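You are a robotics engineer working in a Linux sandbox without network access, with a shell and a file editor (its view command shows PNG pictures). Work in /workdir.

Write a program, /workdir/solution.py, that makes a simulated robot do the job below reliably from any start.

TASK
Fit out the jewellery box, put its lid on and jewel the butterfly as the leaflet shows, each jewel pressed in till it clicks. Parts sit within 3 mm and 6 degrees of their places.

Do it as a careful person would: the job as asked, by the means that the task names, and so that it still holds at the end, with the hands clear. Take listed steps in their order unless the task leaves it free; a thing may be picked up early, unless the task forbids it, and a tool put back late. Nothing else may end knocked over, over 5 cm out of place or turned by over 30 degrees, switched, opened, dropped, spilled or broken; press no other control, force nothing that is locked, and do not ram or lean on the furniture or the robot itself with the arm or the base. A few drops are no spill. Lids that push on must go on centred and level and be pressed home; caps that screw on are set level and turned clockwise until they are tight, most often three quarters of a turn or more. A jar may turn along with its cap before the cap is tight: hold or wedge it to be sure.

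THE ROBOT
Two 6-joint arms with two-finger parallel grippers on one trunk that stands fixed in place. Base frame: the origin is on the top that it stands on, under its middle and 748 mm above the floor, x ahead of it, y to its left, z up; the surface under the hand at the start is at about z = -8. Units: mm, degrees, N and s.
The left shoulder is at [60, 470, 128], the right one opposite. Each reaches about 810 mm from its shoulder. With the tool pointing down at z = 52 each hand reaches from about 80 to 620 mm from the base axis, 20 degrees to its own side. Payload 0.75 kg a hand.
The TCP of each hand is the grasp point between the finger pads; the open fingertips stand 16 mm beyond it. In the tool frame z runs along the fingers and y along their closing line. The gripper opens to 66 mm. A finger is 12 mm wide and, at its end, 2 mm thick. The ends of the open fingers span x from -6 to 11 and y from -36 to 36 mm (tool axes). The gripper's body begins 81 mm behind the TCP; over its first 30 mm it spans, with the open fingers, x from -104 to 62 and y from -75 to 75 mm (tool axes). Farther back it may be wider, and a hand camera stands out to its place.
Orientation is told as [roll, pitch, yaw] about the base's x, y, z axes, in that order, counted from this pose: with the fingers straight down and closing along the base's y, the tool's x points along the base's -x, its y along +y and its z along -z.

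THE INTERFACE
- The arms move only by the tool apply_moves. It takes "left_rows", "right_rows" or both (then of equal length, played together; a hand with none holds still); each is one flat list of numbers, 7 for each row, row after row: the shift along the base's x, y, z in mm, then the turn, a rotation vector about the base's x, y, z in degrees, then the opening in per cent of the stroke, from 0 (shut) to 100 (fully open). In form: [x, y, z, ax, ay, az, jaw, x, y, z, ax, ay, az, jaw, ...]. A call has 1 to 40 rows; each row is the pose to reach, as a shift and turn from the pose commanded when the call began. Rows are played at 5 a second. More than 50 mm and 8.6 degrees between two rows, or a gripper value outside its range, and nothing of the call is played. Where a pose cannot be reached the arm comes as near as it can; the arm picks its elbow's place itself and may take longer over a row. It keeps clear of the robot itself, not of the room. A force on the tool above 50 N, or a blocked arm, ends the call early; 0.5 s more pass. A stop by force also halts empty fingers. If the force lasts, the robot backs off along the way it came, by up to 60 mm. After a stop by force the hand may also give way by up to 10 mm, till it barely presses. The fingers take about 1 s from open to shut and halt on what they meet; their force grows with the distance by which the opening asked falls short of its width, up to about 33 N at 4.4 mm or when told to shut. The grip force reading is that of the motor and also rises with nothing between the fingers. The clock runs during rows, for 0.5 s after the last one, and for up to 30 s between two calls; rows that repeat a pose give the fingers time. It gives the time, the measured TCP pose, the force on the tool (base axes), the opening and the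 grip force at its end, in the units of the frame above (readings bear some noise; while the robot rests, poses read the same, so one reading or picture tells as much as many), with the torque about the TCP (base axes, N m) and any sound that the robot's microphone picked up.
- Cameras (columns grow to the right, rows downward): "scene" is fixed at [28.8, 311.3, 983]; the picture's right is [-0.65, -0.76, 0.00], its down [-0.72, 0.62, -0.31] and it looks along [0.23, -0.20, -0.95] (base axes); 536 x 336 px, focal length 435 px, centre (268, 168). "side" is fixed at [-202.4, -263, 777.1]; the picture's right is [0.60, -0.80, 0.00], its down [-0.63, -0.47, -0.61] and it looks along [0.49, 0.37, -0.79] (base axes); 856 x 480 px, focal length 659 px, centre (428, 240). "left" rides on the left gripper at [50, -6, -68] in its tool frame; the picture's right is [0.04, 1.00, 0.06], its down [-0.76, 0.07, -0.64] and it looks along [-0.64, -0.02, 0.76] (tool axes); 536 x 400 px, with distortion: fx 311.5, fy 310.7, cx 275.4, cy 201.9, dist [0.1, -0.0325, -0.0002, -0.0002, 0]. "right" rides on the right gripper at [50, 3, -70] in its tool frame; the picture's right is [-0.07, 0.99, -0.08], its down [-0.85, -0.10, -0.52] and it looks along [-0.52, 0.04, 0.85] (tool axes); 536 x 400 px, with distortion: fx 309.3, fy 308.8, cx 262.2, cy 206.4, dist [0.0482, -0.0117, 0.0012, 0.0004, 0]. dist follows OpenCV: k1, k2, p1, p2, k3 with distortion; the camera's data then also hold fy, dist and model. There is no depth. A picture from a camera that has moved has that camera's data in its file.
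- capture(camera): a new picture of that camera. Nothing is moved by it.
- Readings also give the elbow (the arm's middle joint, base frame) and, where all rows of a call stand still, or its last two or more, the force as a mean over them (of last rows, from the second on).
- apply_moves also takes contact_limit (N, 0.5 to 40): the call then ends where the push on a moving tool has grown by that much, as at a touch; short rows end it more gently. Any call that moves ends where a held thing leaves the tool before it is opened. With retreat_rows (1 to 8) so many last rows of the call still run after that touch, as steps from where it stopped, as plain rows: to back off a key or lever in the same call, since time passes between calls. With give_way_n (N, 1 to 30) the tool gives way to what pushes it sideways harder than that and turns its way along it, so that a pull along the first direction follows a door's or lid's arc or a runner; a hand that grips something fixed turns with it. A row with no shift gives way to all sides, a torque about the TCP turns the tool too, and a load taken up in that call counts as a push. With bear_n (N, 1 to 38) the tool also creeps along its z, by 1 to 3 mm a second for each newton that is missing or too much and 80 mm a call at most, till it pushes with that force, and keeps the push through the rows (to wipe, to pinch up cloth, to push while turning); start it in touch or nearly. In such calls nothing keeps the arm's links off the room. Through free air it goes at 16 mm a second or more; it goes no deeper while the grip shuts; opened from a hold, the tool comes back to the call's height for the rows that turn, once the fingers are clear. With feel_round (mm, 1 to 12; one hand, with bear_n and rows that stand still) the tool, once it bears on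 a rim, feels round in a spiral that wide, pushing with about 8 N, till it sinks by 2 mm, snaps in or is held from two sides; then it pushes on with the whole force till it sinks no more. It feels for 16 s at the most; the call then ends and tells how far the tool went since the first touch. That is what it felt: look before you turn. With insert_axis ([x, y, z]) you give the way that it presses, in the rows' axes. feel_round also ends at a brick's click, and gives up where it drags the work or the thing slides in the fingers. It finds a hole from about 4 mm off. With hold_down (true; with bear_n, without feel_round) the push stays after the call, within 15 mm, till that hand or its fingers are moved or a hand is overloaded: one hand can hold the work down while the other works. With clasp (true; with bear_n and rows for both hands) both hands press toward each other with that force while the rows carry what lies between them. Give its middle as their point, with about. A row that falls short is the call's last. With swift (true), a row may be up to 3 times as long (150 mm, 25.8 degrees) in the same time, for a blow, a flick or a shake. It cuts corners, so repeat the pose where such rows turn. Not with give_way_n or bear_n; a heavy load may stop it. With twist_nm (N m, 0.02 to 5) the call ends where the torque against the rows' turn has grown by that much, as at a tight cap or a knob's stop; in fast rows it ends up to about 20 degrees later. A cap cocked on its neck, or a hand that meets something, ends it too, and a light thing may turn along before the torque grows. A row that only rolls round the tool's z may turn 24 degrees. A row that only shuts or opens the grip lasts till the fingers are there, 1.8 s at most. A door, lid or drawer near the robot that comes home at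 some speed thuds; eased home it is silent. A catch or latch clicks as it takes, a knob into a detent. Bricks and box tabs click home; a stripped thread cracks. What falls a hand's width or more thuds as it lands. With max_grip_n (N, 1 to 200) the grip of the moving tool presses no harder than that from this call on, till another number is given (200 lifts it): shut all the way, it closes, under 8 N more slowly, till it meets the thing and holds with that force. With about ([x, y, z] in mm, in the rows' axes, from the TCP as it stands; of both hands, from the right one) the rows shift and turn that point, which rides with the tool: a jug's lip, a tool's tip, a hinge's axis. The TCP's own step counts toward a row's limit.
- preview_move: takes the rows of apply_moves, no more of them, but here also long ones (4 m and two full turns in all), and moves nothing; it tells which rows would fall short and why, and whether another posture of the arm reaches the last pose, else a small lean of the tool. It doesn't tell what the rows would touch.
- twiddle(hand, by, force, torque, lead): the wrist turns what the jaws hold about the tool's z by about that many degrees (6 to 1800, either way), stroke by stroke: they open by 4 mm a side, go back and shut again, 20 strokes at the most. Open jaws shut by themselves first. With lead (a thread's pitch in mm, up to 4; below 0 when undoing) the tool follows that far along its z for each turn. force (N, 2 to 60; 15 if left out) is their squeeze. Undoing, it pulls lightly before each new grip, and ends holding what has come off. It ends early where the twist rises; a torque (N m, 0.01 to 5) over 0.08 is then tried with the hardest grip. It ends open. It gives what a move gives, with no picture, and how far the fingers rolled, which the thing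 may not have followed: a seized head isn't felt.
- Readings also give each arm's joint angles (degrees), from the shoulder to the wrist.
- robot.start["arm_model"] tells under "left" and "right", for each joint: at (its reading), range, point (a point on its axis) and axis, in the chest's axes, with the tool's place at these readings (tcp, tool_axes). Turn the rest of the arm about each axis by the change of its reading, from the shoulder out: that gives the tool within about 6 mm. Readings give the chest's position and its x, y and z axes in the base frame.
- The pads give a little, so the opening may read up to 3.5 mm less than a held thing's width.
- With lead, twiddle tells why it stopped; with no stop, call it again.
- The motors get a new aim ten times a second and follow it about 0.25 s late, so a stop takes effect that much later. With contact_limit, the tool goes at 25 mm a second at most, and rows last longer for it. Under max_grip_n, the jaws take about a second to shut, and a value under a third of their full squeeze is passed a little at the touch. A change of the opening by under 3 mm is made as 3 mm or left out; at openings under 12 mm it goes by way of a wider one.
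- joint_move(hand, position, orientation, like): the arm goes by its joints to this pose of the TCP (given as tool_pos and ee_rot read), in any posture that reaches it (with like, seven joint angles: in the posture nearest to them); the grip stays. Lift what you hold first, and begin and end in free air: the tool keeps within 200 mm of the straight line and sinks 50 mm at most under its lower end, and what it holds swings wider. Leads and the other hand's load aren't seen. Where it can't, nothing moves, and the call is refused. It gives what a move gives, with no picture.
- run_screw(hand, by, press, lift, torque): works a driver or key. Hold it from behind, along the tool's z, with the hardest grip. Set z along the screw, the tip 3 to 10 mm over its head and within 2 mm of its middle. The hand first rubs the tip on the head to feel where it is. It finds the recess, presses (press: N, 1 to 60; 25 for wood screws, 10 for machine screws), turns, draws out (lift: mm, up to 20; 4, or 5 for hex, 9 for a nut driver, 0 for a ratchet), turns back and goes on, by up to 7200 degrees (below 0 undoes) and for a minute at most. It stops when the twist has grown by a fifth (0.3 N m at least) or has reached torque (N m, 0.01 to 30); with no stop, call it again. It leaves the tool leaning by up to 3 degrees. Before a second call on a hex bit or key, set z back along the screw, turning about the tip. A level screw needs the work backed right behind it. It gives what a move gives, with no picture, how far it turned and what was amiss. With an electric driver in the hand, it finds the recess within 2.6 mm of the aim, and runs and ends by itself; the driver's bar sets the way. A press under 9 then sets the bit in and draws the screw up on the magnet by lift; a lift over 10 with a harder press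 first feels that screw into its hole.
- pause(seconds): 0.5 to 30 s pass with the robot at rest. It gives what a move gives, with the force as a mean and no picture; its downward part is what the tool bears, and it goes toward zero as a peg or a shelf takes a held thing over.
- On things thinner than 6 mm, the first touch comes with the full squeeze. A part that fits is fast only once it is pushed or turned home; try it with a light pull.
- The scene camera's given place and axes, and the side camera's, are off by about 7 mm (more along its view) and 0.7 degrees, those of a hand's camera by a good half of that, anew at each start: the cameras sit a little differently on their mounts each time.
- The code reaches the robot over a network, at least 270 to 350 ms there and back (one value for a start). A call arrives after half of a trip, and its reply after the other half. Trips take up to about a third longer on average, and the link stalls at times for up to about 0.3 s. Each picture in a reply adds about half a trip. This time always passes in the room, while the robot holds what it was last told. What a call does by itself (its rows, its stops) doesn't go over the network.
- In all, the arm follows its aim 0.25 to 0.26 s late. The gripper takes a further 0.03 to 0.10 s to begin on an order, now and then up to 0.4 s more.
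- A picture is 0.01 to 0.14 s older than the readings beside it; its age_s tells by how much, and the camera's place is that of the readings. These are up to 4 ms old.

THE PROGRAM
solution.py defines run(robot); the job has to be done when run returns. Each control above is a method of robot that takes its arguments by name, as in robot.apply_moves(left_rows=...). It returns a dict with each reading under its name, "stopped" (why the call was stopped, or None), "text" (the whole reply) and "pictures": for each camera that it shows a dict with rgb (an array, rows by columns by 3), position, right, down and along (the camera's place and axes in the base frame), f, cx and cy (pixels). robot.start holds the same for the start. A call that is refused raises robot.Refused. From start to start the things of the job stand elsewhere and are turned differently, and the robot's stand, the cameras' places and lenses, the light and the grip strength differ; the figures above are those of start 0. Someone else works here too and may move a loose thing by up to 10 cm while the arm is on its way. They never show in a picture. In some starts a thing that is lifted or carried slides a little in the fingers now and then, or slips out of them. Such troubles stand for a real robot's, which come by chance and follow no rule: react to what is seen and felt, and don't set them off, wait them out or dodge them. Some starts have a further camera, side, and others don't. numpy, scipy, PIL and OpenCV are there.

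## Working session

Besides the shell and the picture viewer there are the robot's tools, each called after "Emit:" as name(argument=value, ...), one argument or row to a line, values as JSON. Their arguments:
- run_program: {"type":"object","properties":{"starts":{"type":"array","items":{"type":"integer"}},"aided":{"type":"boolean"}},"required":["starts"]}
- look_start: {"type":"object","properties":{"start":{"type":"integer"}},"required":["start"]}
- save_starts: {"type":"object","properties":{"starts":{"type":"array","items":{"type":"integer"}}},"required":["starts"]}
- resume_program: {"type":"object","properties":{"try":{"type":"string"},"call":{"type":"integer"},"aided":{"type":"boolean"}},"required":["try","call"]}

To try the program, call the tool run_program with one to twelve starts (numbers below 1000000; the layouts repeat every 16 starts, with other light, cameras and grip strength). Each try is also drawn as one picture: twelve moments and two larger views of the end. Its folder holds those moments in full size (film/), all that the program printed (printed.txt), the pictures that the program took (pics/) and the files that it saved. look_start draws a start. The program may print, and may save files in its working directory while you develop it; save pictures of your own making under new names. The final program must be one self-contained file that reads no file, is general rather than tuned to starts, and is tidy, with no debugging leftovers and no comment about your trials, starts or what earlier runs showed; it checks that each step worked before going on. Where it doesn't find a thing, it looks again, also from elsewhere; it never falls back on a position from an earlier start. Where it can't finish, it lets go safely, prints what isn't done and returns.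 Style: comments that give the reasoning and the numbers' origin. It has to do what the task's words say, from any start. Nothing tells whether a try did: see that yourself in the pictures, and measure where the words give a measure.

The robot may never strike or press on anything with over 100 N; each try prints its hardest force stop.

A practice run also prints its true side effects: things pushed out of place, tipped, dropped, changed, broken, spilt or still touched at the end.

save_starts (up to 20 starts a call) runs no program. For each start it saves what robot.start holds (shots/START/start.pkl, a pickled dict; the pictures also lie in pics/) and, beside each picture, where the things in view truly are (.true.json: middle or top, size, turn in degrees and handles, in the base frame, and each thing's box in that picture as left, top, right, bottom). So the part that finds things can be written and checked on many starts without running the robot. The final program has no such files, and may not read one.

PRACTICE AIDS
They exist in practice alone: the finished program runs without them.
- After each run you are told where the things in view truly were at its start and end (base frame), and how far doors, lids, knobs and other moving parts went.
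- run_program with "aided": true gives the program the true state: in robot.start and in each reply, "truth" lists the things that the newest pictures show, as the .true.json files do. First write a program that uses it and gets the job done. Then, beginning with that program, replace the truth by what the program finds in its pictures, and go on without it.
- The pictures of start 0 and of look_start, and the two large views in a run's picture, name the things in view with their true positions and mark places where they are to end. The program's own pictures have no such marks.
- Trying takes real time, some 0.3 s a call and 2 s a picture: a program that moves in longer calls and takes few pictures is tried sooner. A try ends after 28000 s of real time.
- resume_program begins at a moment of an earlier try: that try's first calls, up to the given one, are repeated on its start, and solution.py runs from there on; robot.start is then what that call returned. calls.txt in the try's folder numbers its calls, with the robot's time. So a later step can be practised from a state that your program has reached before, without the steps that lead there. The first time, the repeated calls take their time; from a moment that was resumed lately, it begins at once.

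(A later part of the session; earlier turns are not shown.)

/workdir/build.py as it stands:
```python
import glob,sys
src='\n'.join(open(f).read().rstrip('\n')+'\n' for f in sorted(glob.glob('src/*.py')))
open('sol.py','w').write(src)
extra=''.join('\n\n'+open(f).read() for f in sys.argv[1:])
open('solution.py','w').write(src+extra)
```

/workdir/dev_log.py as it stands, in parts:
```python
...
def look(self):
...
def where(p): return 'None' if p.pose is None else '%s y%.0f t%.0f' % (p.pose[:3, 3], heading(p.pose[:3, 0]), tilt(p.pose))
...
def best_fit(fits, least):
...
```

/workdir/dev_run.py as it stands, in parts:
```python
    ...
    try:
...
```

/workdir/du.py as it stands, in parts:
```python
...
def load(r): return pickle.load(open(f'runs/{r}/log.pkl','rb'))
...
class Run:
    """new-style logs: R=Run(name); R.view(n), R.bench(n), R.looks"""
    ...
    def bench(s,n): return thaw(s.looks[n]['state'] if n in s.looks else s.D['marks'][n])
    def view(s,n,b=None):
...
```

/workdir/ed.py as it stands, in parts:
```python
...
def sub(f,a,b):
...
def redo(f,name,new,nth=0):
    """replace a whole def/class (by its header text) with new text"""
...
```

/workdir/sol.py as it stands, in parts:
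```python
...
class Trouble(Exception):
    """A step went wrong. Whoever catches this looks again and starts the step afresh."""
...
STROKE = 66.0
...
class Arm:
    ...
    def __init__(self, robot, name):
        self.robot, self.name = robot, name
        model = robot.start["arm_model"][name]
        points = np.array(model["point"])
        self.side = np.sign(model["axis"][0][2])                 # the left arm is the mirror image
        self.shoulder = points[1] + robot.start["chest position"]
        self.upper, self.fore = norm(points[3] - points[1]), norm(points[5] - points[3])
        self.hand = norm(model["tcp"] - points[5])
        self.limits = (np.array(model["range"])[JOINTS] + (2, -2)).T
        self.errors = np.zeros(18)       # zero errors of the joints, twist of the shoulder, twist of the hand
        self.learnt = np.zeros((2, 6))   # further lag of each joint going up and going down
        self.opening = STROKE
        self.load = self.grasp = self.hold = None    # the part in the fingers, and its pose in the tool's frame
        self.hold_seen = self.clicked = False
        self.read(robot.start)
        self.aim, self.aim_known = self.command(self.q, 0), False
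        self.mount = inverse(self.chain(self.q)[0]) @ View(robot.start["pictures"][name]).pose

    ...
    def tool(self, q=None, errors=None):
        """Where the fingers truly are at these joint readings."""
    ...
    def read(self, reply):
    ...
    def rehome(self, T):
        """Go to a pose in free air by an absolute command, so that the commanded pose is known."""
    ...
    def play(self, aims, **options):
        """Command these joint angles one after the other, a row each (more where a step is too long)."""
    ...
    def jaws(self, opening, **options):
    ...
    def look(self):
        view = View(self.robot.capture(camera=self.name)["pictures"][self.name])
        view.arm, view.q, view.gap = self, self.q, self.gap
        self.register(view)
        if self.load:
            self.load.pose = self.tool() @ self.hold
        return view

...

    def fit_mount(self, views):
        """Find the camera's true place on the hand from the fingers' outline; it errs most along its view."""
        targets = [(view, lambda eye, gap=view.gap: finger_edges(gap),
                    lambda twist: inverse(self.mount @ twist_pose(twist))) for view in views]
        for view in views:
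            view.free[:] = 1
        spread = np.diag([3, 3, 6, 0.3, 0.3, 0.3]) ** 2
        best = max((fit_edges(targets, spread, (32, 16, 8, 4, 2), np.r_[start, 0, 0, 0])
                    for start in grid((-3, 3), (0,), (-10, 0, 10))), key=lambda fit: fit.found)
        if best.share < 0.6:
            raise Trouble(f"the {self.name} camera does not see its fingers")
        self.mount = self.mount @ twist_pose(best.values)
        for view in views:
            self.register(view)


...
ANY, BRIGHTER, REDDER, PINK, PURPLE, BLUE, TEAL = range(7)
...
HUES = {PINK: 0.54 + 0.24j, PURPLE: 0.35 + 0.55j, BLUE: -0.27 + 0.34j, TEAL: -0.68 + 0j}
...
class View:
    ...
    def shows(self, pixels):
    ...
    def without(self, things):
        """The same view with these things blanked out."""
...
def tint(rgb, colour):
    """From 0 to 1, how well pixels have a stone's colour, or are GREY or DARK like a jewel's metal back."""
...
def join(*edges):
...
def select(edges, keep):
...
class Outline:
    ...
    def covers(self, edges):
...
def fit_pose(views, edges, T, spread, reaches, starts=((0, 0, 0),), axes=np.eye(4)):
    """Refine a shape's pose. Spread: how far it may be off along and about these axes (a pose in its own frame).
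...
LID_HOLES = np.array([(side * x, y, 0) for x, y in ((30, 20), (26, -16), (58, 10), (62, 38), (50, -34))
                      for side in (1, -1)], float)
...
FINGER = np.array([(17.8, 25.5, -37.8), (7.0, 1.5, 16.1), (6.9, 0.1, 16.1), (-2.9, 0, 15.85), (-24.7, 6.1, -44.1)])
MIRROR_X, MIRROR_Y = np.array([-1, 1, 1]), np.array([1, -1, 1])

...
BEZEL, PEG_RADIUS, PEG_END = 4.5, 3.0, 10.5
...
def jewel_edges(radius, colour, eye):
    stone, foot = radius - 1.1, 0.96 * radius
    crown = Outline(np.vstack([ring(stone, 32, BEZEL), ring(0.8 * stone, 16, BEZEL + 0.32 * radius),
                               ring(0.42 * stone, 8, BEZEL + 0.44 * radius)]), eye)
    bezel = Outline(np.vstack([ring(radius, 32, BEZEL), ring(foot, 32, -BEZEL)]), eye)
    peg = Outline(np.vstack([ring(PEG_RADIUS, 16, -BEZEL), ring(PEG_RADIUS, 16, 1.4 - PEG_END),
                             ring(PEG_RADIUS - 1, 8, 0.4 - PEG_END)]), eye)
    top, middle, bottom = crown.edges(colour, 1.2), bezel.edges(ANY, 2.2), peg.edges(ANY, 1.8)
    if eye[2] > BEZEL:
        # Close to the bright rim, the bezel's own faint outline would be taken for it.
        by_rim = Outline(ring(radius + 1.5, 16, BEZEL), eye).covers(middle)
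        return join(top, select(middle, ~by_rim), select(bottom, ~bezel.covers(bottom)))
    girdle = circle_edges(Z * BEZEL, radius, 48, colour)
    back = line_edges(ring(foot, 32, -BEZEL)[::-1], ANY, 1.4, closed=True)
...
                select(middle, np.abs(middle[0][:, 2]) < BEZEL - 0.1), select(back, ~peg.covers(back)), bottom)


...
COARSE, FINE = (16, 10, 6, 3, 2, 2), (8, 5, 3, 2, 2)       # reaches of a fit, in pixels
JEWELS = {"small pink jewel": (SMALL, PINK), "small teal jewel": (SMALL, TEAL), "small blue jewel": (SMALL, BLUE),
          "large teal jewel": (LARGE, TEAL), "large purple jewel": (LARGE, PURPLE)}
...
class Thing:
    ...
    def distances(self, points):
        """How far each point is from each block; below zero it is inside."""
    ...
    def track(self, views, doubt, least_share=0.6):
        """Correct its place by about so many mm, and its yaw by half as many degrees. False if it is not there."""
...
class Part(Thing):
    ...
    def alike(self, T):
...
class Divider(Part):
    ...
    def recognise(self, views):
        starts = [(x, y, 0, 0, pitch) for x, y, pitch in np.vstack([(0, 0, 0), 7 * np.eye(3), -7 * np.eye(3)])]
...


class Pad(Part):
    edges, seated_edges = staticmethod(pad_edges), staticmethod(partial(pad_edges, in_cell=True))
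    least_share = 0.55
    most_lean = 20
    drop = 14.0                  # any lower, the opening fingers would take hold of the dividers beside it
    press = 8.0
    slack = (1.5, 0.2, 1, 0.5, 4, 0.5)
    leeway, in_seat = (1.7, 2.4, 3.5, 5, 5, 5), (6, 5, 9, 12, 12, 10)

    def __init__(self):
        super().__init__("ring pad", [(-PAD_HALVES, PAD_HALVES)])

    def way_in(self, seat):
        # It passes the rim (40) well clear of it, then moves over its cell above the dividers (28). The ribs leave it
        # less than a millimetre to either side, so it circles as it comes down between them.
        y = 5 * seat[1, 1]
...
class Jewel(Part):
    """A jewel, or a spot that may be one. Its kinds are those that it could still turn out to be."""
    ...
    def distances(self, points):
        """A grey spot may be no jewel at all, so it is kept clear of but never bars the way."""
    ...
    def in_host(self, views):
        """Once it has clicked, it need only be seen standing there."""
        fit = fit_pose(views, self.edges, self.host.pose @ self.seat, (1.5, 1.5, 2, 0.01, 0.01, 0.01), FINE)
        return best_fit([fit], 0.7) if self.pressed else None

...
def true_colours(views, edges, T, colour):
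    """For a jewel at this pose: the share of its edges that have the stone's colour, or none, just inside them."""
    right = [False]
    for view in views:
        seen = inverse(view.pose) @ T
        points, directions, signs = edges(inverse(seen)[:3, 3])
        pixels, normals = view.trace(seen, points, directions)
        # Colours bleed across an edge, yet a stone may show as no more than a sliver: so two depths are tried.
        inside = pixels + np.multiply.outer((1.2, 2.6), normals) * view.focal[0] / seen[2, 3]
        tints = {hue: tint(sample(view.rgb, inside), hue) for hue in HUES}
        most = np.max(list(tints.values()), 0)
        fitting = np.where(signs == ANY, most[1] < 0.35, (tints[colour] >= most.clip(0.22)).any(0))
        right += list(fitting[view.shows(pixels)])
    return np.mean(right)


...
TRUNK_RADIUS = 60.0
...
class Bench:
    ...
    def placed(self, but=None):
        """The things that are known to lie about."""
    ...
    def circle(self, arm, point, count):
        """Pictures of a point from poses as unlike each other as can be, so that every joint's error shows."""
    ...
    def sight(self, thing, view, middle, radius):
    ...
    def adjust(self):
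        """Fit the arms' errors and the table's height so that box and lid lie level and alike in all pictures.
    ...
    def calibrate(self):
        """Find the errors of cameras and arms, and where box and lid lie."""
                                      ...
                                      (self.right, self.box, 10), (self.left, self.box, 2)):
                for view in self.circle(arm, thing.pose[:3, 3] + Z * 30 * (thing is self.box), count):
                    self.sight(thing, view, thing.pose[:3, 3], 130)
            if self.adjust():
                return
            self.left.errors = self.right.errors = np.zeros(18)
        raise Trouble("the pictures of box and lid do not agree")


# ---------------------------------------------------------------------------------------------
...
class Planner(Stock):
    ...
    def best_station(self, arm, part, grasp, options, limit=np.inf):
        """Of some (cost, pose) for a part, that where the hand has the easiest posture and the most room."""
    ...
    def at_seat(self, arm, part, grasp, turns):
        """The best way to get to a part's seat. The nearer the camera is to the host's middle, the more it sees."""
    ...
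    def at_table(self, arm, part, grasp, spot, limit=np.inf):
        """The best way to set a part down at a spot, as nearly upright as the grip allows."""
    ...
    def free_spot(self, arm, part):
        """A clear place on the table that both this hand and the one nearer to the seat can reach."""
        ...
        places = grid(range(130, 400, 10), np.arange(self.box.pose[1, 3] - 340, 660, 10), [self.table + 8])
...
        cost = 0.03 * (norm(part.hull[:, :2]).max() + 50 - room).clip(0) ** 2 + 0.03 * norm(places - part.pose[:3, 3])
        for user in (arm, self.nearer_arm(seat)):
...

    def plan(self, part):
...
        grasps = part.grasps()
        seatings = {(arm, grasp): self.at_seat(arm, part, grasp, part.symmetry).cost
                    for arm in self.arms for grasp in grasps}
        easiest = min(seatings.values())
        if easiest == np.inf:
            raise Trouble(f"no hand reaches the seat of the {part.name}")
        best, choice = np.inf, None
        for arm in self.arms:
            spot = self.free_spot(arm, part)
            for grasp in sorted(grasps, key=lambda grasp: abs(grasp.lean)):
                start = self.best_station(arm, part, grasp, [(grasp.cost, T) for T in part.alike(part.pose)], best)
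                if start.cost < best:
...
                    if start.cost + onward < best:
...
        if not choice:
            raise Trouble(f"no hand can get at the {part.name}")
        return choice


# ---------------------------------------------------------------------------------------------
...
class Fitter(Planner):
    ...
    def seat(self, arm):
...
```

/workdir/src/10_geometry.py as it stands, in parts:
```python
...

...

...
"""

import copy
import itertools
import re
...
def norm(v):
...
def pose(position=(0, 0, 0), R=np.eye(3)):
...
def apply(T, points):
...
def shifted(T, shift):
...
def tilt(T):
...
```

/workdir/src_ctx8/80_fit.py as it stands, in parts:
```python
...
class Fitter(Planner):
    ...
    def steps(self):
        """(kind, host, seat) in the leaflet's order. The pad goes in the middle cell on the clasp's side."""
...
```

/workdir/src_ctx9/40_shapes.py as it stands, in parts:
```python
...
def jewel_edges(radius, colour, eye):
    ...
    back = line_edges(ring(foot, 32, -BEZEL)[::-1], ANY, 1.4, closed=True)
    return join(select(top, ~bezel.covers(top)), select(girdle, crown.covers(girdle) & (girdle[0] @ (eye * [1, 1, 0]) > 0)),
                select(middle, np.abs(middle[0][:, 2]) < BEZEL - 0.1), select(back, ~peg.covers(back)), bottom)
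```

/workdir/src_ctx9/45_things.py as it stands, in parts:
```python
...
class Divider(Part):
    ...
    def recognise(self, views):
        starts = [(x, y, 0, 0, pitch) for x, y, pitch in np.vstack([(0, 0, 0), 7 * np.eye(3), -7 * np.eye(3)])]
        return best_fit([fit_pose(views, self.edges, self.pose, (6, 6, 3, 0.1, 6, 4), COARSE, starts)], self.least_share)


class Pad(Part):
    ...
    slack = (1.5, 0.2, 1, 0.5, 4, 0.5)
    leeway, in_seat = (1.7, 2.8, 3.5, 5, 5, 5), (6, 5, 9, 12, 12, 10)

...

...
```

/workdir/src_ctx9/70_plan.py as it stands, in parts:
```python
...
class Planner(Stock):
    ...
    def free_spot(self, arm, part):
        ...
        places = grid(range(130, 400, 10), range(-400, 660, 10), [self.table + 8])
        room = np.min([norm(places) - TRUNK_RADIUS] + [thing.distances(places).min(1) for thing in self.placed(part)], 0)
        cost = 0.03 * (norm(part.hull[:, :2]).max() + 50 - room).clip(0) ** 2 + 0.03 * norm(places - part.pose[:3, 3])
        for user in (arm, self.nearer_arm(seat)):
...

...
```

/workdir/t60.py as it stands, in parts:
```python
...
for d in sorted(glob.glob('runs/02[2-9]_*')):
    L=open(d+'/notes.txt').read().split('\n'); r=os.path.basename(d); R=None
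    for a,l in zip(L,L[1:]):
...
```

View /workdir/v/a.png

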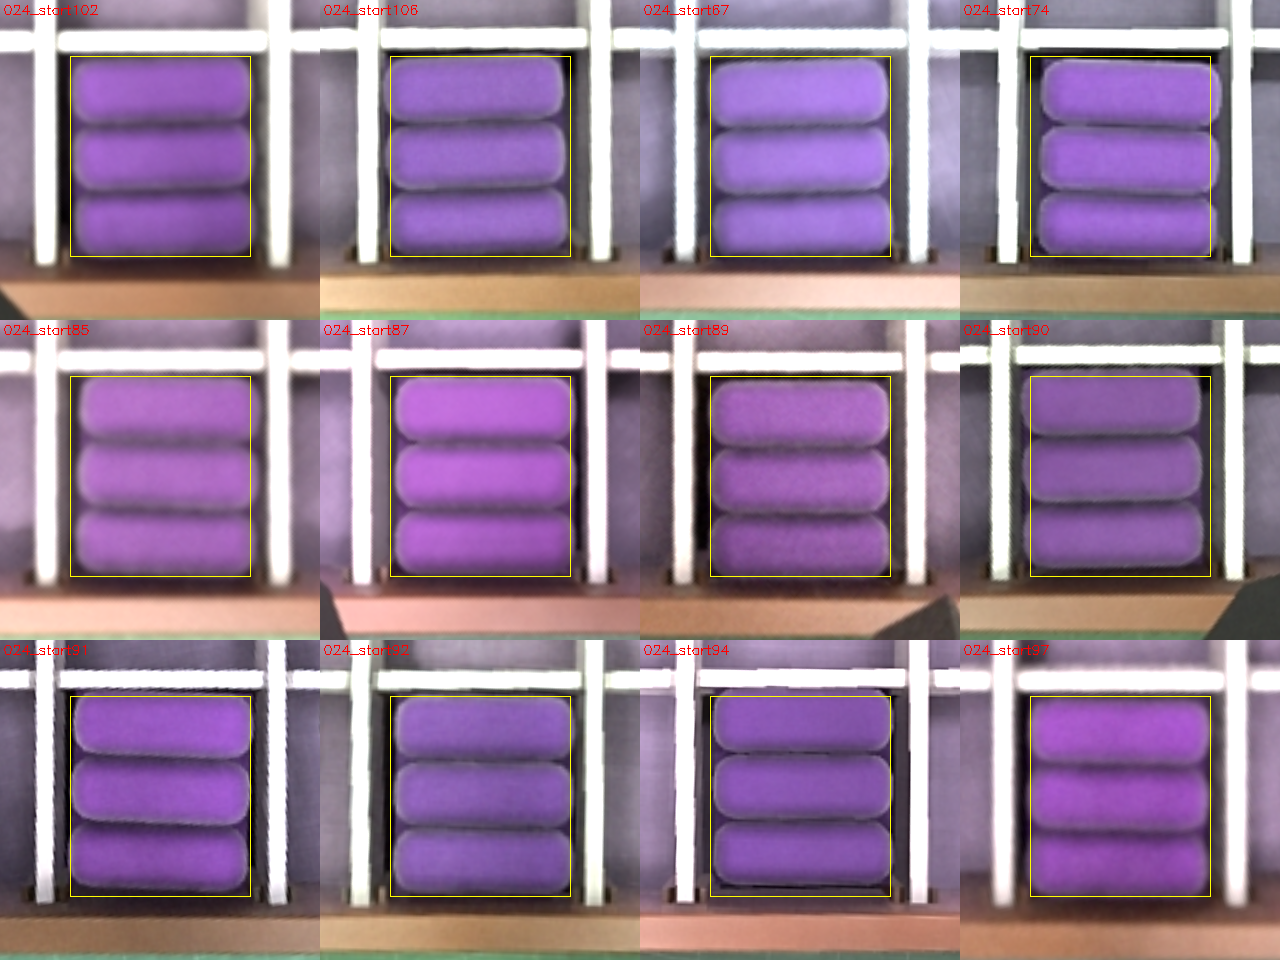

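```bash
cd /workdir && export OMP_NUM_THREADS=1 && python3 - <<'E'
from ed import *
sub(45,"leeway, in_seat = (1.7, 2.8, 3.5, 5, 5, 5)","leeway, in_seat = (1.7, 2.4, 3.5, 5, 5, 5)")
sub(40,'''    return join(select(top, ~bezel.covers(top)), select(girdle, crown.covers(girdle) & (girdle[0] @ (eye * [1, 1, 0]) > 0)),
''','''    near = girdle[0][:, :2] @ eye[:2] > 0
    return join(select(top, ~bezel.covers(top)), select(girdle, crown.covers(girdle) & near),
''')
sub(45,'''        return best_fit([fit_pose(views, self.edges, self.pose, (6, 6, 3, 0.1, 6, 4), COARSE, starts)], self.least_share)
''','''        fit = fit_pose(views, self.edges, self.pose, (6, 6, 3, 0.1, 6, 4), COARSE, starts)
        return best_fit([fit], self.least_share)
''')
sub(70,'''        room = np.min([norm(places) - TRUNK_RADIUS] + [thing.distances(places).min(1) for thing in self.placed(part)], 0)
''','''        gaps = [thing.distances(places).min(1) for thing in self.placed(part)]
        room = np.min([norm(places) - TRUNK_RADIUS, *gaps], 0)
''')
redo(70,'plan','''
    def plan(self, part):
        """The hand, the grip and the station for picking a part up, and whether it then goes straight to its seat."""
        grasps = part.grasps()
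        seatings = {(arm, grasp): self.at_seat(arm, part, grasp, part.symmetry).cost
                    for arm in self.arms for grasp in grasps}
        easiest = min(seatings.values())
        if easiest == np.inf:
            raise Trouble(f"no hand reaches the seat of the {part.name}")
        best, choice = np.inf, None
        for arm in self.arms:
            spot = self.free_spot(arm, part)
            for grasp in sorted(grasps, key=lambda grasp: abs(grasp.lean)):
                start = self.best_station(arm, part, grasp, [(grasp.cost, T) for T in part.alike(part.pose)], best)
                if start.cost < best:
                    direct = seatings[arm, grasp] - easiest
                    onward = min(direct, self.at_table(arm, part, grasp, spot, min(direct, best - start.cost)).cost)
                    if start.cost + onward < best:
                        best, choice = start.cost + onward, (arm, grasp, start, onward == direct)
        if not choice:
            raise Trouble(f"no hand can get at the {part.name}")
        return choice
''')
sub(10,"import copy\n",'''"""Fit out the jewellery box, put its lid on and jewel the butterfly.

The arms' readings are off by millimetres and degrees, and the parts have about a millimetre of play. So the program
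first calibrates the hand cameras on the fingers, and the arms on pictures of box and lid from all round. Things are
found by fitting the edges of their known shapes to the pictures.

It then goes through the leaflet's steps. In each round it looks at the part that is due and does what that needs
next: turn it upright or hand it over by way of the table, seat it, or push it home. A step is done once its part is
seen in its seat, and a jewel has also clicked. After a mishap it empties the hand and looks again.
"""

import copy
''')
E
python3 build.py dev_log.py dev_run.py; awk 'length>120{print FILENAME": "FNR": "length}' src/*.py; for i in $(seq 55); do pgrep -f t49.py >/dev/null || break; sleep 10; done; ls -la fits*; cat o0.txt o1.txt
```

```text
-rw-r--r-- 1 agent agent 19742565 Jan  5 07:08 fits0.pkl
-rw-r--r-- 1 agent agent 19762160 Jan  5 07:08 fits1.pkl
```

```bash
cd /workdir && export OMP_NUM_THREADS=1 && cat > t63.py <<'E'
from du import *; from sol import *; import sys
np.set_printoptions(precision=2)
S=pickle.load(open('insp.pkl','rb')); F={**pickle.load(open('fits0.pkl','rb')),**pickle.load(open('fits1.pkl','rb'))}
def score(raw,colour,mode):
    rgb,signs=raw; rgb=np.float32(rgb)
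    if not len(signs): return 0
    t={h:tint(rgb,h) for h in HUES}; most=np.max(list(t.values()),0)
    if mode==0: s=(t[colour]>=most.clip(0.22)).any(0)
    elif mode==1: s=((t[colour]>0.22)*t[colour]/most.clip(0.22)).max(0)
    else: s=(t[colour]/most.clip(0.22)).max(0)**mode
    return np.where(signs==ANY,most[1]<0.35,s).sum()/(len(signs)+1)
for mode in (0,1,2,4):
    C=Counter(); out=[]
    for i,fits in sorted(F.items()):
        s=S[i]; t=s['t']
        G=[(f[0],f[1],f[2],score(f[5],JEWELS[f[0]][1],mode),f[6]) for f in fits if f[2]>0.4]
        if not G: C['true missed' if t else 'false rejected']+=1; continue
        W=lambda g:g[2]*g[3]**.5*(1 if g[4] else 1.25)
        g=max(G,key=W); ok=g[2]>=0.68 and g[3]>=0.65
        low=apply(g[1],Jewel([g[0]],g[1]).hull)[:,2].min()-s['table']; sup=min(abs(low-h) for h in (0,5,11,58.5))<5 or s['hosted']
        ok=ok and (sup or W(g)>0.8)
        least=W(g)-np.interp(tilt(g[1]),(50,100,120),(0,0.06,1)); kinds={h[0] for h in G if W(h)>=least and JEWELS[h[0]][0]==JEWELS[g[0]][0]}
        if t and norm((t['centre']-s['pose'][:3,3])[:2])>13: k='far'
        elif t: k='true missed' if not ok else 'wrong kind' if t['name'] not in kinds else 'wrong tilt' if abs(t['tilt']-tilt(g[1]))>15 else 'good'
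        else: k='false accepted' if ok else 'false rejected'
        C[k]+=1
        if k not in ('good','false rejected','far'): out.append('   %s %s:%d %s t%d sh %.2f col %.2f w %.2f low %.0f x %d | %s'%(k,s['r'],s['n'],g[0],tilt(g[1]),g[2],g[3],W(g),low,g[1][0,3],t and (t['name'],t['tilt'])))
        elif k=='good' and t['tilt']<50 and (g[3]<0.8 or W(g)-max([W(h) for h in G if h[0]!=g[0]]+[0])<0.1): out.append('   close %s:%d %s t%d col %.2f w %.2f next %s'%(s['r'],s['n'],g[0],t['tilt'],g[3],W(g),max([(round(W(h),2),h[0],h[4]) for h in G if h[0]!=g[0]])))
    print(mode,dict(C))
    if mode in (0,2): print('\n'.join(out))
E
python3 t63.py | cut -c1-170 | tail -70
```

```text
0 {'good': 205, 'false rejected': 358, 'false accepted': 24, 'far': 2, 'wrong kind': 1}
   false accepted 021_start59:504 large teal jewel t141 sh 0.72 col 0.65 w 0.58 low 7 x 541 | None
   false accepted 022_start67:551 large teal jewel t0 sh 0.92 col 0.97 w 1.13 low 4 x 279 | None
   false accepted 022_start67:555 small teal jewel t0 sh 0.99 col 0.99 w 1.23 low 3 x 284 | None
   false accepted 022_start67:592 small teal jewel t0 sh 0.98 col 0.99 w 1.22 low 53 x 266 | None
   false accepted 022_start67:598 small teal jewel t0 sh 0.98 col 0.99 w 1.22 low 4 x 237 | None
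   false accepted 022_start67:636 small teal jewel t0 sh 0.97 col 0.99 w 1.20 low 53 x 311 | None
   false accepted 022_start67:642 small blue jewel t0 sh 0.99 col 0.99 w 1.23 low 6 x 286 | None
   false accepted 022_start67:677 small blue jewel t0 sh 1.00 col 0.99 w 1.24 low 54 x 248 | None
   false accepted 022_start67:681 small blue jewel t0 sh 0.98 col 0.87 w 1.14 low 9 x 272 | None
   false accepted 022_start67:719 small blue jewel t0 sh 0.97 col 0.99 w 1.20 low 55 x 352 | None
   false accepted 022_start67:725 large teal jewel t0 sh 0.93 col 0.98 w 1.15 low 4 x 279 | None
   false accepted 022_start67:758 large teal jewel t0 sh 0.96 col 0.99 w 1.20 low 53 x 256 | None
   false accepted 022_start67:767 small pink jewel t0 sh 0.97 col 0.99 w 1.20 low 54 x 331 | None
   false accepted 022_start67:771 small pink jewel t0 sh 0.96 col 0.99 w 1.19 low 54 x 276 | None
   false accepted 022_start67:796 large teal jewel t177 sh 1.00 col 0.99 w 1.00 low 0 x 290 | None
   false accepted 023_start74:444 small pink jewel t179 sh 0.68 col 0.80 w 0.61 low 9 x 415 | None
   false accepted 023_start74:501 small pink jewel t128 sh 0.69 col 0.81 w 0.62 low 8 x 414 | None
   false accepted 023_start74:506 small teal jewel t136 sh 0.73 col 0.81 w 0.66 low 8 x 415 | None
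   false accepted 023_start74:695 small pink jewel t179 sh 0.84 col 0.78 w 0.74 low 11 x 434 | None
   false accepted 023_start74:763 small pink jewel t131 sh 0.75 col 0.76 w 0.66 low 10 x 498 | None
   false accepted 023_start74:785 small pink jewel t134 sh 0.72 col 0.99 w 0.72 low 10 x 500 | None
   false accepted 024_start74:812 small pink jewel t134 sh 0.69 col 0.99 w 0.68 low 8 x 5 | None
   false accepted 024_start74:816 small pink jewel t179 sh 0.70 col 0.75 w 0.60 low 12 x 418 | None
   false accepted 024_start85:696 large teal jewel t127 sh 0.80 col 0.68 w 0.66 low 9 x 494 | None
   wrong kind 024_start87:613 small blue jewel t0 sh 0.98 col 0.79 w 1.09 low 53 x 317 | ('small teal jewel', 0)
1 {'good': 205, 'false rejected': 358, 'false accepted': 24, 'far': 2, 'wrong kind': 1}
2 {'good': 204, 'false rejected': 358, 'false accepted': 24, 'true missed': 1, 'far': 2, 'wrong kind': 1}
   false accepted 021_start59:504 large teal jewel t141 sh 0.72 col 0.65 w 0.58 low 7 x 541 | None
   true missed 021_start62:633 small teal jewel t89 sh 0.67 col 0.93 w 0.65 low -0 x 131 | ('small blue jewel', 93)
   false accepted 022_start67:551 large teal jewel t0 sh 0.92 col 0.99 w 1.14 low 4 x 279 | None
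   false accepted 022_start67:555 small teal jewel t0 sh 0.99 col 0.99 w 1.23 low 3 x 284 | None
   false accepted 022_start67:592 small teal jewel t0 sh 0.98 col 0.99 w 1.22 low 53 x 266 | None
   false accepted 022_start67:598 small teal jewel t0 sh 0.98 col 0.99 w 1.22 low 4 x 237 | None
   false accepted 022_start67:636 small teal jewel t0 sh 0.97 col 0.99 w 1.20 low 53 x 311 | None
   false accepted 022_start67:642 small blue jewel t0 sh 0.99 col 0.99 w 1.23 low 6 x 286 | None
   false accepted 022_start67:677 small blue jewel t0 sh 1.00 col 0.99 w 1.24 low 54 x 248 | None
   false accepted 022_start67:681 small blue jewel t0 sh 0.98 col 0.88 w 1.15 low 9 x 272 | None
   false accepted 022_start67:719 small blue jewel t0 sh 0.97 col 0.99 w 1.20 low 55 x 352 | None
   false accepted 022_start67:725 large teal jewel t0 sh 0.93 col 0.99 w 1.15 low 4 x 279 | None
   false accepted 022_start67:758 large teal jewel t0 sh 0.96 col 0.99 w 1.20 low 53 x 256 | None
   false accepted 022_start67:767 small pink jewel t0 sh 0.97 col 0.99 w 1.20 low 54 x 331 | None
   false accepted 022_start67:771 small pink jewel t0 sh 0.96 col 0.99 w 1.19 low 54 x 276 | None
   false accepted 022_start67:796 large teal jewel t177 sh 1.00 col 0.99 w 1.00 low 0 x 290 | None
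   false accepted 023_start74:444 small pink jewel t179 sh 0.68 col 0.80 w 0.61 low 9 x 415 | None
   false accepted 023_start74:501 small pink jewel t128 sh 0.69 col 0.81 w 0.62 low 8 x 414 | None
   false accepted 023_start74:506 small teal jewel t136 sh 0.73 col 0.81 w 0.66 low 8 x 415 | None
   false accepted 023_start74:695 small pink jewel t179 sh 0.84 col 0.78 w 0.74 low 11 x 434 | None
   false accepted 023_start74:763 small pink jewel t131 sh 0.75 col 0.76 w 0.66 low 10 x 498 | None
   false accepted 023_start74:785 small pink jewel t134 sh 0.72 col 0.99 w 0.72 low 10 x 500 | None
   false accepted 024_start74:812 small pink jewel t134 sh 0.69 col 0.99 w 0.68 low 8 x 5 | None
   false accepted 024_start74:816 small pink jewel t179 sh 0.70 col 0.75 w 0.60 low 12 x 418 | None
   false accepted 024_start85:696 large teal jewel t127 sh 0.80 col 0.68 w 0.66 low 9 x 494 | None
   wrong kind 024_start87:613 small blue jewel t0 sh 0.98 col 0.92 w 1.17 low 53 x 317 | ('small teal jewel', 0)
4 {'good': 205, 'false rejected': 358, 'false accepted': 24, 'far': 2, 'wrong kind': 1}
```

```bash
cd /workdir && export OMP_NUM_THREADS=1 && cat > t64.py <<'E'
exec(open('t63.py').read().split('for mode in (0,1,2,4)')[0])
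import collections
O=pickle.load(open('hues.pkl','rb')); B=collections.defaultdict(list)
for o in O:
    if 'calibrate' in o['tag'] and 'circle' in o['tag']: B[o['r'],o['arm']].append(o['fmean'])
B={k:np.mean(v,0)/np.mean(v,0)[1] for k,v in B.items()}; M=np.mean(list(B.values()),0); print(M,np.std(list(B.values()),0))
for p in (0,0.5,0.75,1):
    out=[]
    for i,fits in sorted(F.items()):
        s=S[i]; t=s['t']; k=(s['r'],s['views'][0].arm)
        if not t or k not in B or t['name'] not in ('small teal jewel','small blue jewel') or t['tilt']>100 or norm((t['centre']-s['pose'][:3,3])[:2])>13: continue
        w={kind:max(f[2]*score((f[5][0]*(M/B[k])**p,f[5][1]),JEWELS[kind][1],1)**.5*(1 if f[6] else 1.25) for f in fits if f[0]==kind and abs(f[6]-t['tilt'])<30) for kind in ('small teal jewel','small blue jewel')}
        m=2*w[t['name']]-sum(w.values()); out.append((round(float(m),2),s['r'][9:],t['name'][6],t['tilt']))
    print(p,len(out),sorted(o for o in out if o[3]<50)[:8]); print('     ',sorted(o for o in out if o[3]>=50)[:5])
E
python3 t64.py | cut -c1-260
```

```text
[1.04 1.   0.91] [0.07 0.   0.05]
0 55 [(-0.13, '87', 't', 0), (0.21, '62', 'b', 43), (0.21, '62', 'b', 43), (0.24, '87', 't', 42), (0.25, '87', 't', 42), (0.25, '87', 't', 42), (0.26, '87', 't', 42), (0.27, '87', 't', 42)]
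      [(-0.01, '62', 'b', 93), (-0.01, '62', 'b', 93), (0.0, '62', 'b', 93), (0.02, '62', 'b', 93), (0.18, '34', 'b', 93)]
0.5 55 [(0.27, '62', 'b', 43), (0.3, '62', 'b', 43), (0.41, '87', 't', 42), (0.42, '87', 't', 42), (0.43, '87', 't', 42), (0.43, '87', 't', 42), (0.43, '87', 't', 42), (0.44, '87', 't', 42)]
      [(0.01, '62', 'b', 93), (0.01, '62', 'b', 93), (0.03, '62', 'b', 93), (0.05, '62', 'b', 93), (0.18, '34', 'b', 93)]
0.75 55 [(0.29, '62', 'b', 43), (0.35, '62', 'b', 43), (0.41, '87', 't', 42), (0.42, '87', 't', 42), (0.43, '87', 't', 42), (0.43, '87', 't', 42), (0.43, '87', 't', 42), (0.44, '87', 't', 42)]
      [(0.02, '62', 'b', 93), (0.02, '62', 'b', 93), (0.04, '62', 'b', 93), (0.06, '62', 'b', 93), (0.17, '94', 'b', 93)]
1 55 [(0.32, '62', 'b', 43), (0.38, '62', 'b', 43), (0.41, '87', 't', 42), (0.42, '34', 'b', 43), (0.42, '87', 't', 42), (0.43, '87', 't', 42), (0.43, '87', 't', 42), (0.43, '87', 't', 42)]
      [(0.03, '62', 'b', 93), (0.04, '62', 'b', 93), (0.05, '62', 'b', 93), (0.07, '62', 'b', 93), (0.15, '94', 'b', 93)]
```

```bash
cd /workdir && export OMP_NUM_THREADS=1 && python3 - <<'E'
from ed import *
sub(20,'''        self.opening = STROKE
        self.load =''','''        self.gains = np.ones(3)          # of its camera's red, green and blue
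        self.opening = STROKE
        self.load =''')
sub(20,'''        view.arm, view.q, view.gap = self, self.q, self.gap
''','''        view.arm, view.q, view.gap = self, self.q, self.gap
        view.rgb *= self.gains
''')
sub(20,'''    def fit_mount(self, views):''','''    def balance(self, views):
        """Take out the colour cast that the fingers show, or teal might pass for blue. Some of it is the table's."""
        colour = np.vstack([view.rgb[cv2.dilate(view.free, np.ones((15, 15))) == 0] for view in views]).mean(0, float)
        self.gains *= (FINGER_COLOUR * colour[1] / colour) ** 0.75

    def fit_mount(self, views):''')
sub(40,'''MIRROR_X, MIRROR_Y =''','''FINGER_COLOUR = np.array([1.04, 1.0, 0.91])      # red, green and blue, as an average camera sees it
MIRROR_X, MIRROR_Y =''')
sub(50,'''                for view in self.circle(arm, thing.pose[:3, 3] + Z * 30 * (thing is self.box), count):
                    self.sight(thing, view, thing.pose[:3, 3], 130)
            if self.adjust():
                return
''','''                for view in self.circle(arm, thing.pose[:3, 3] + Z * 30 * (thing is self.box), count):
                    self.sight(thing, view, thing.pose[:3, 3], 130)
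                    views[arm].append(view)
            if self.adjust():
                for arm in self.arms:
                    arm.balance(views[arm])
                return
''')
sub(50,'''        for arm in self.arms:
            arm.rehome(shifted(arm.tool(), Z * 15))
            views = []
            for opening in (20, 42, STROKE):
                arm.jaws(opening)
                views.append(arm.look())
            arm.fit_mount(views)
''','''        views = {arm: [] for arm in self.arms}
        for arm in self.arms:
            arm.rehome(shifted(arm.tool(), Z * 15))
            for opening in (20, 42, STROKE):
                arm.jaws(opening)
                views[arm].append(arm.look())
            arm.fit_mount(views[arm])
''')
sub(45,'''        fitting = np.where(signs == ANY, most[1] < 0.35, (tints[colour] >= most.clip(0.22)).any(0))
        right += list(fitting[view.shows(pixels)])
''','''        stone = (tints[colour] > 0.22) * tints[colour] / most.clip(0.22)
        right += list(np.where(signs == ANY, most[1] < 0.35, stone.max(0))[view.shows(pixels)])
''')
sub(45,"    right = [False]\n","    right = [0.0]\n")
E
python3 build.py dev_log.py dev_run.py; cat > t65.py <<'E'
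# seated-jewel test on filled and on empty holes
from du import *; from sol import *; import glob,os
a=[];e=[]
for d in sorted(glob.glob('runs/024_*')):
    R=Run(os.path.basename(d)); ns=sorted(R.looks)
    for l in open(d+'/notes.txt'):
        if ' inspect ' in l and ' off ' in l and ("'small" in l or "'large" in l):
            n=int(l.split()[0]); b=R.bench(n); V=[R.view(k,b) for k in (ns[ns.index(n)-1],n)]
            P=[j for j in b.jewels if j.pressed and not j.done]
            if not P: continue
            p=P[-1]; b.lid.track([v.without([p]) for v in V],3)
            f=fit_pose(V,p.edges,p.host.pose@p.seat,(1.5,1.5,2,.01,.01,.01),FINE); a.append((round(f.share,2),d[9:],n,p.kinds[0],f.values[:3].round(1)))
            k=len(b.lid.guests)+2
            if k<10: f=fit_pose(V,p.edges,p.host.pose@pose(LID_HOLES[k]+Z*BEZEL),(1.5,1.5,2,.01,.01,.01),FINE); e.append((round(f.share,2),f.found))
print(len(a)); [print(x) for x in sorted(a,key=lambda x:x[0])[:6]]; print(np.abs([x[4] for x in a]).max(0)); print(np.array(sorted(e)[-6:]).T)
E
python3 t65.py | tail -12
```

```text
113
(np.float64(0.85), 'start85', 472, 'small teal jewel', array([-0.2, -1.6, -3.1]))
(np.float64(0.85), 'start92', 687, 'large teal jewel', array([-0.6,  0.4, -1.4]))
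(np.float64(0.87), 'start102', 1066, 'large purple jewel', array([-0.5, -1.1, -2.2]))
(np.float64(0.88), 'start102', 774, 'small teal jewel', array([-0.5, -1.7, -3.6]))
(np.float64(0.89), 'start89', 685, 'large teal jewel', array([ 0.6,  0.5, -1.1]))
(np.float64(0.9), 'start102', 916, 'large teal jewel', array([ 0.6, -1.5, -3. ]))
[1.4 1.7 4. ]
[[ 0.14  0.14  0.16  0.18  0.18  0.28]
 [11.   12.   14.    2.   15.   22.  ]]
```

```bash
cd /workdir && python3 - <<'E'
from ed import *
sub(45,"(1.5, 1.5, 2, 0.01, 0.01, 0.01), FINE)\n        return best_fit([fit], 0.7)","(1.5, 1.5, 1, 0.01, 0.01, 0.01), FINE)\n        return best_fit([fit], 0.6)")
E
python3 build.py dev_log.py dev_run.py && python3 -c "import solution" && awk 'length>120{print FILENAME": "FNR": "length}' src/*.py
```

```text
(no output)
```

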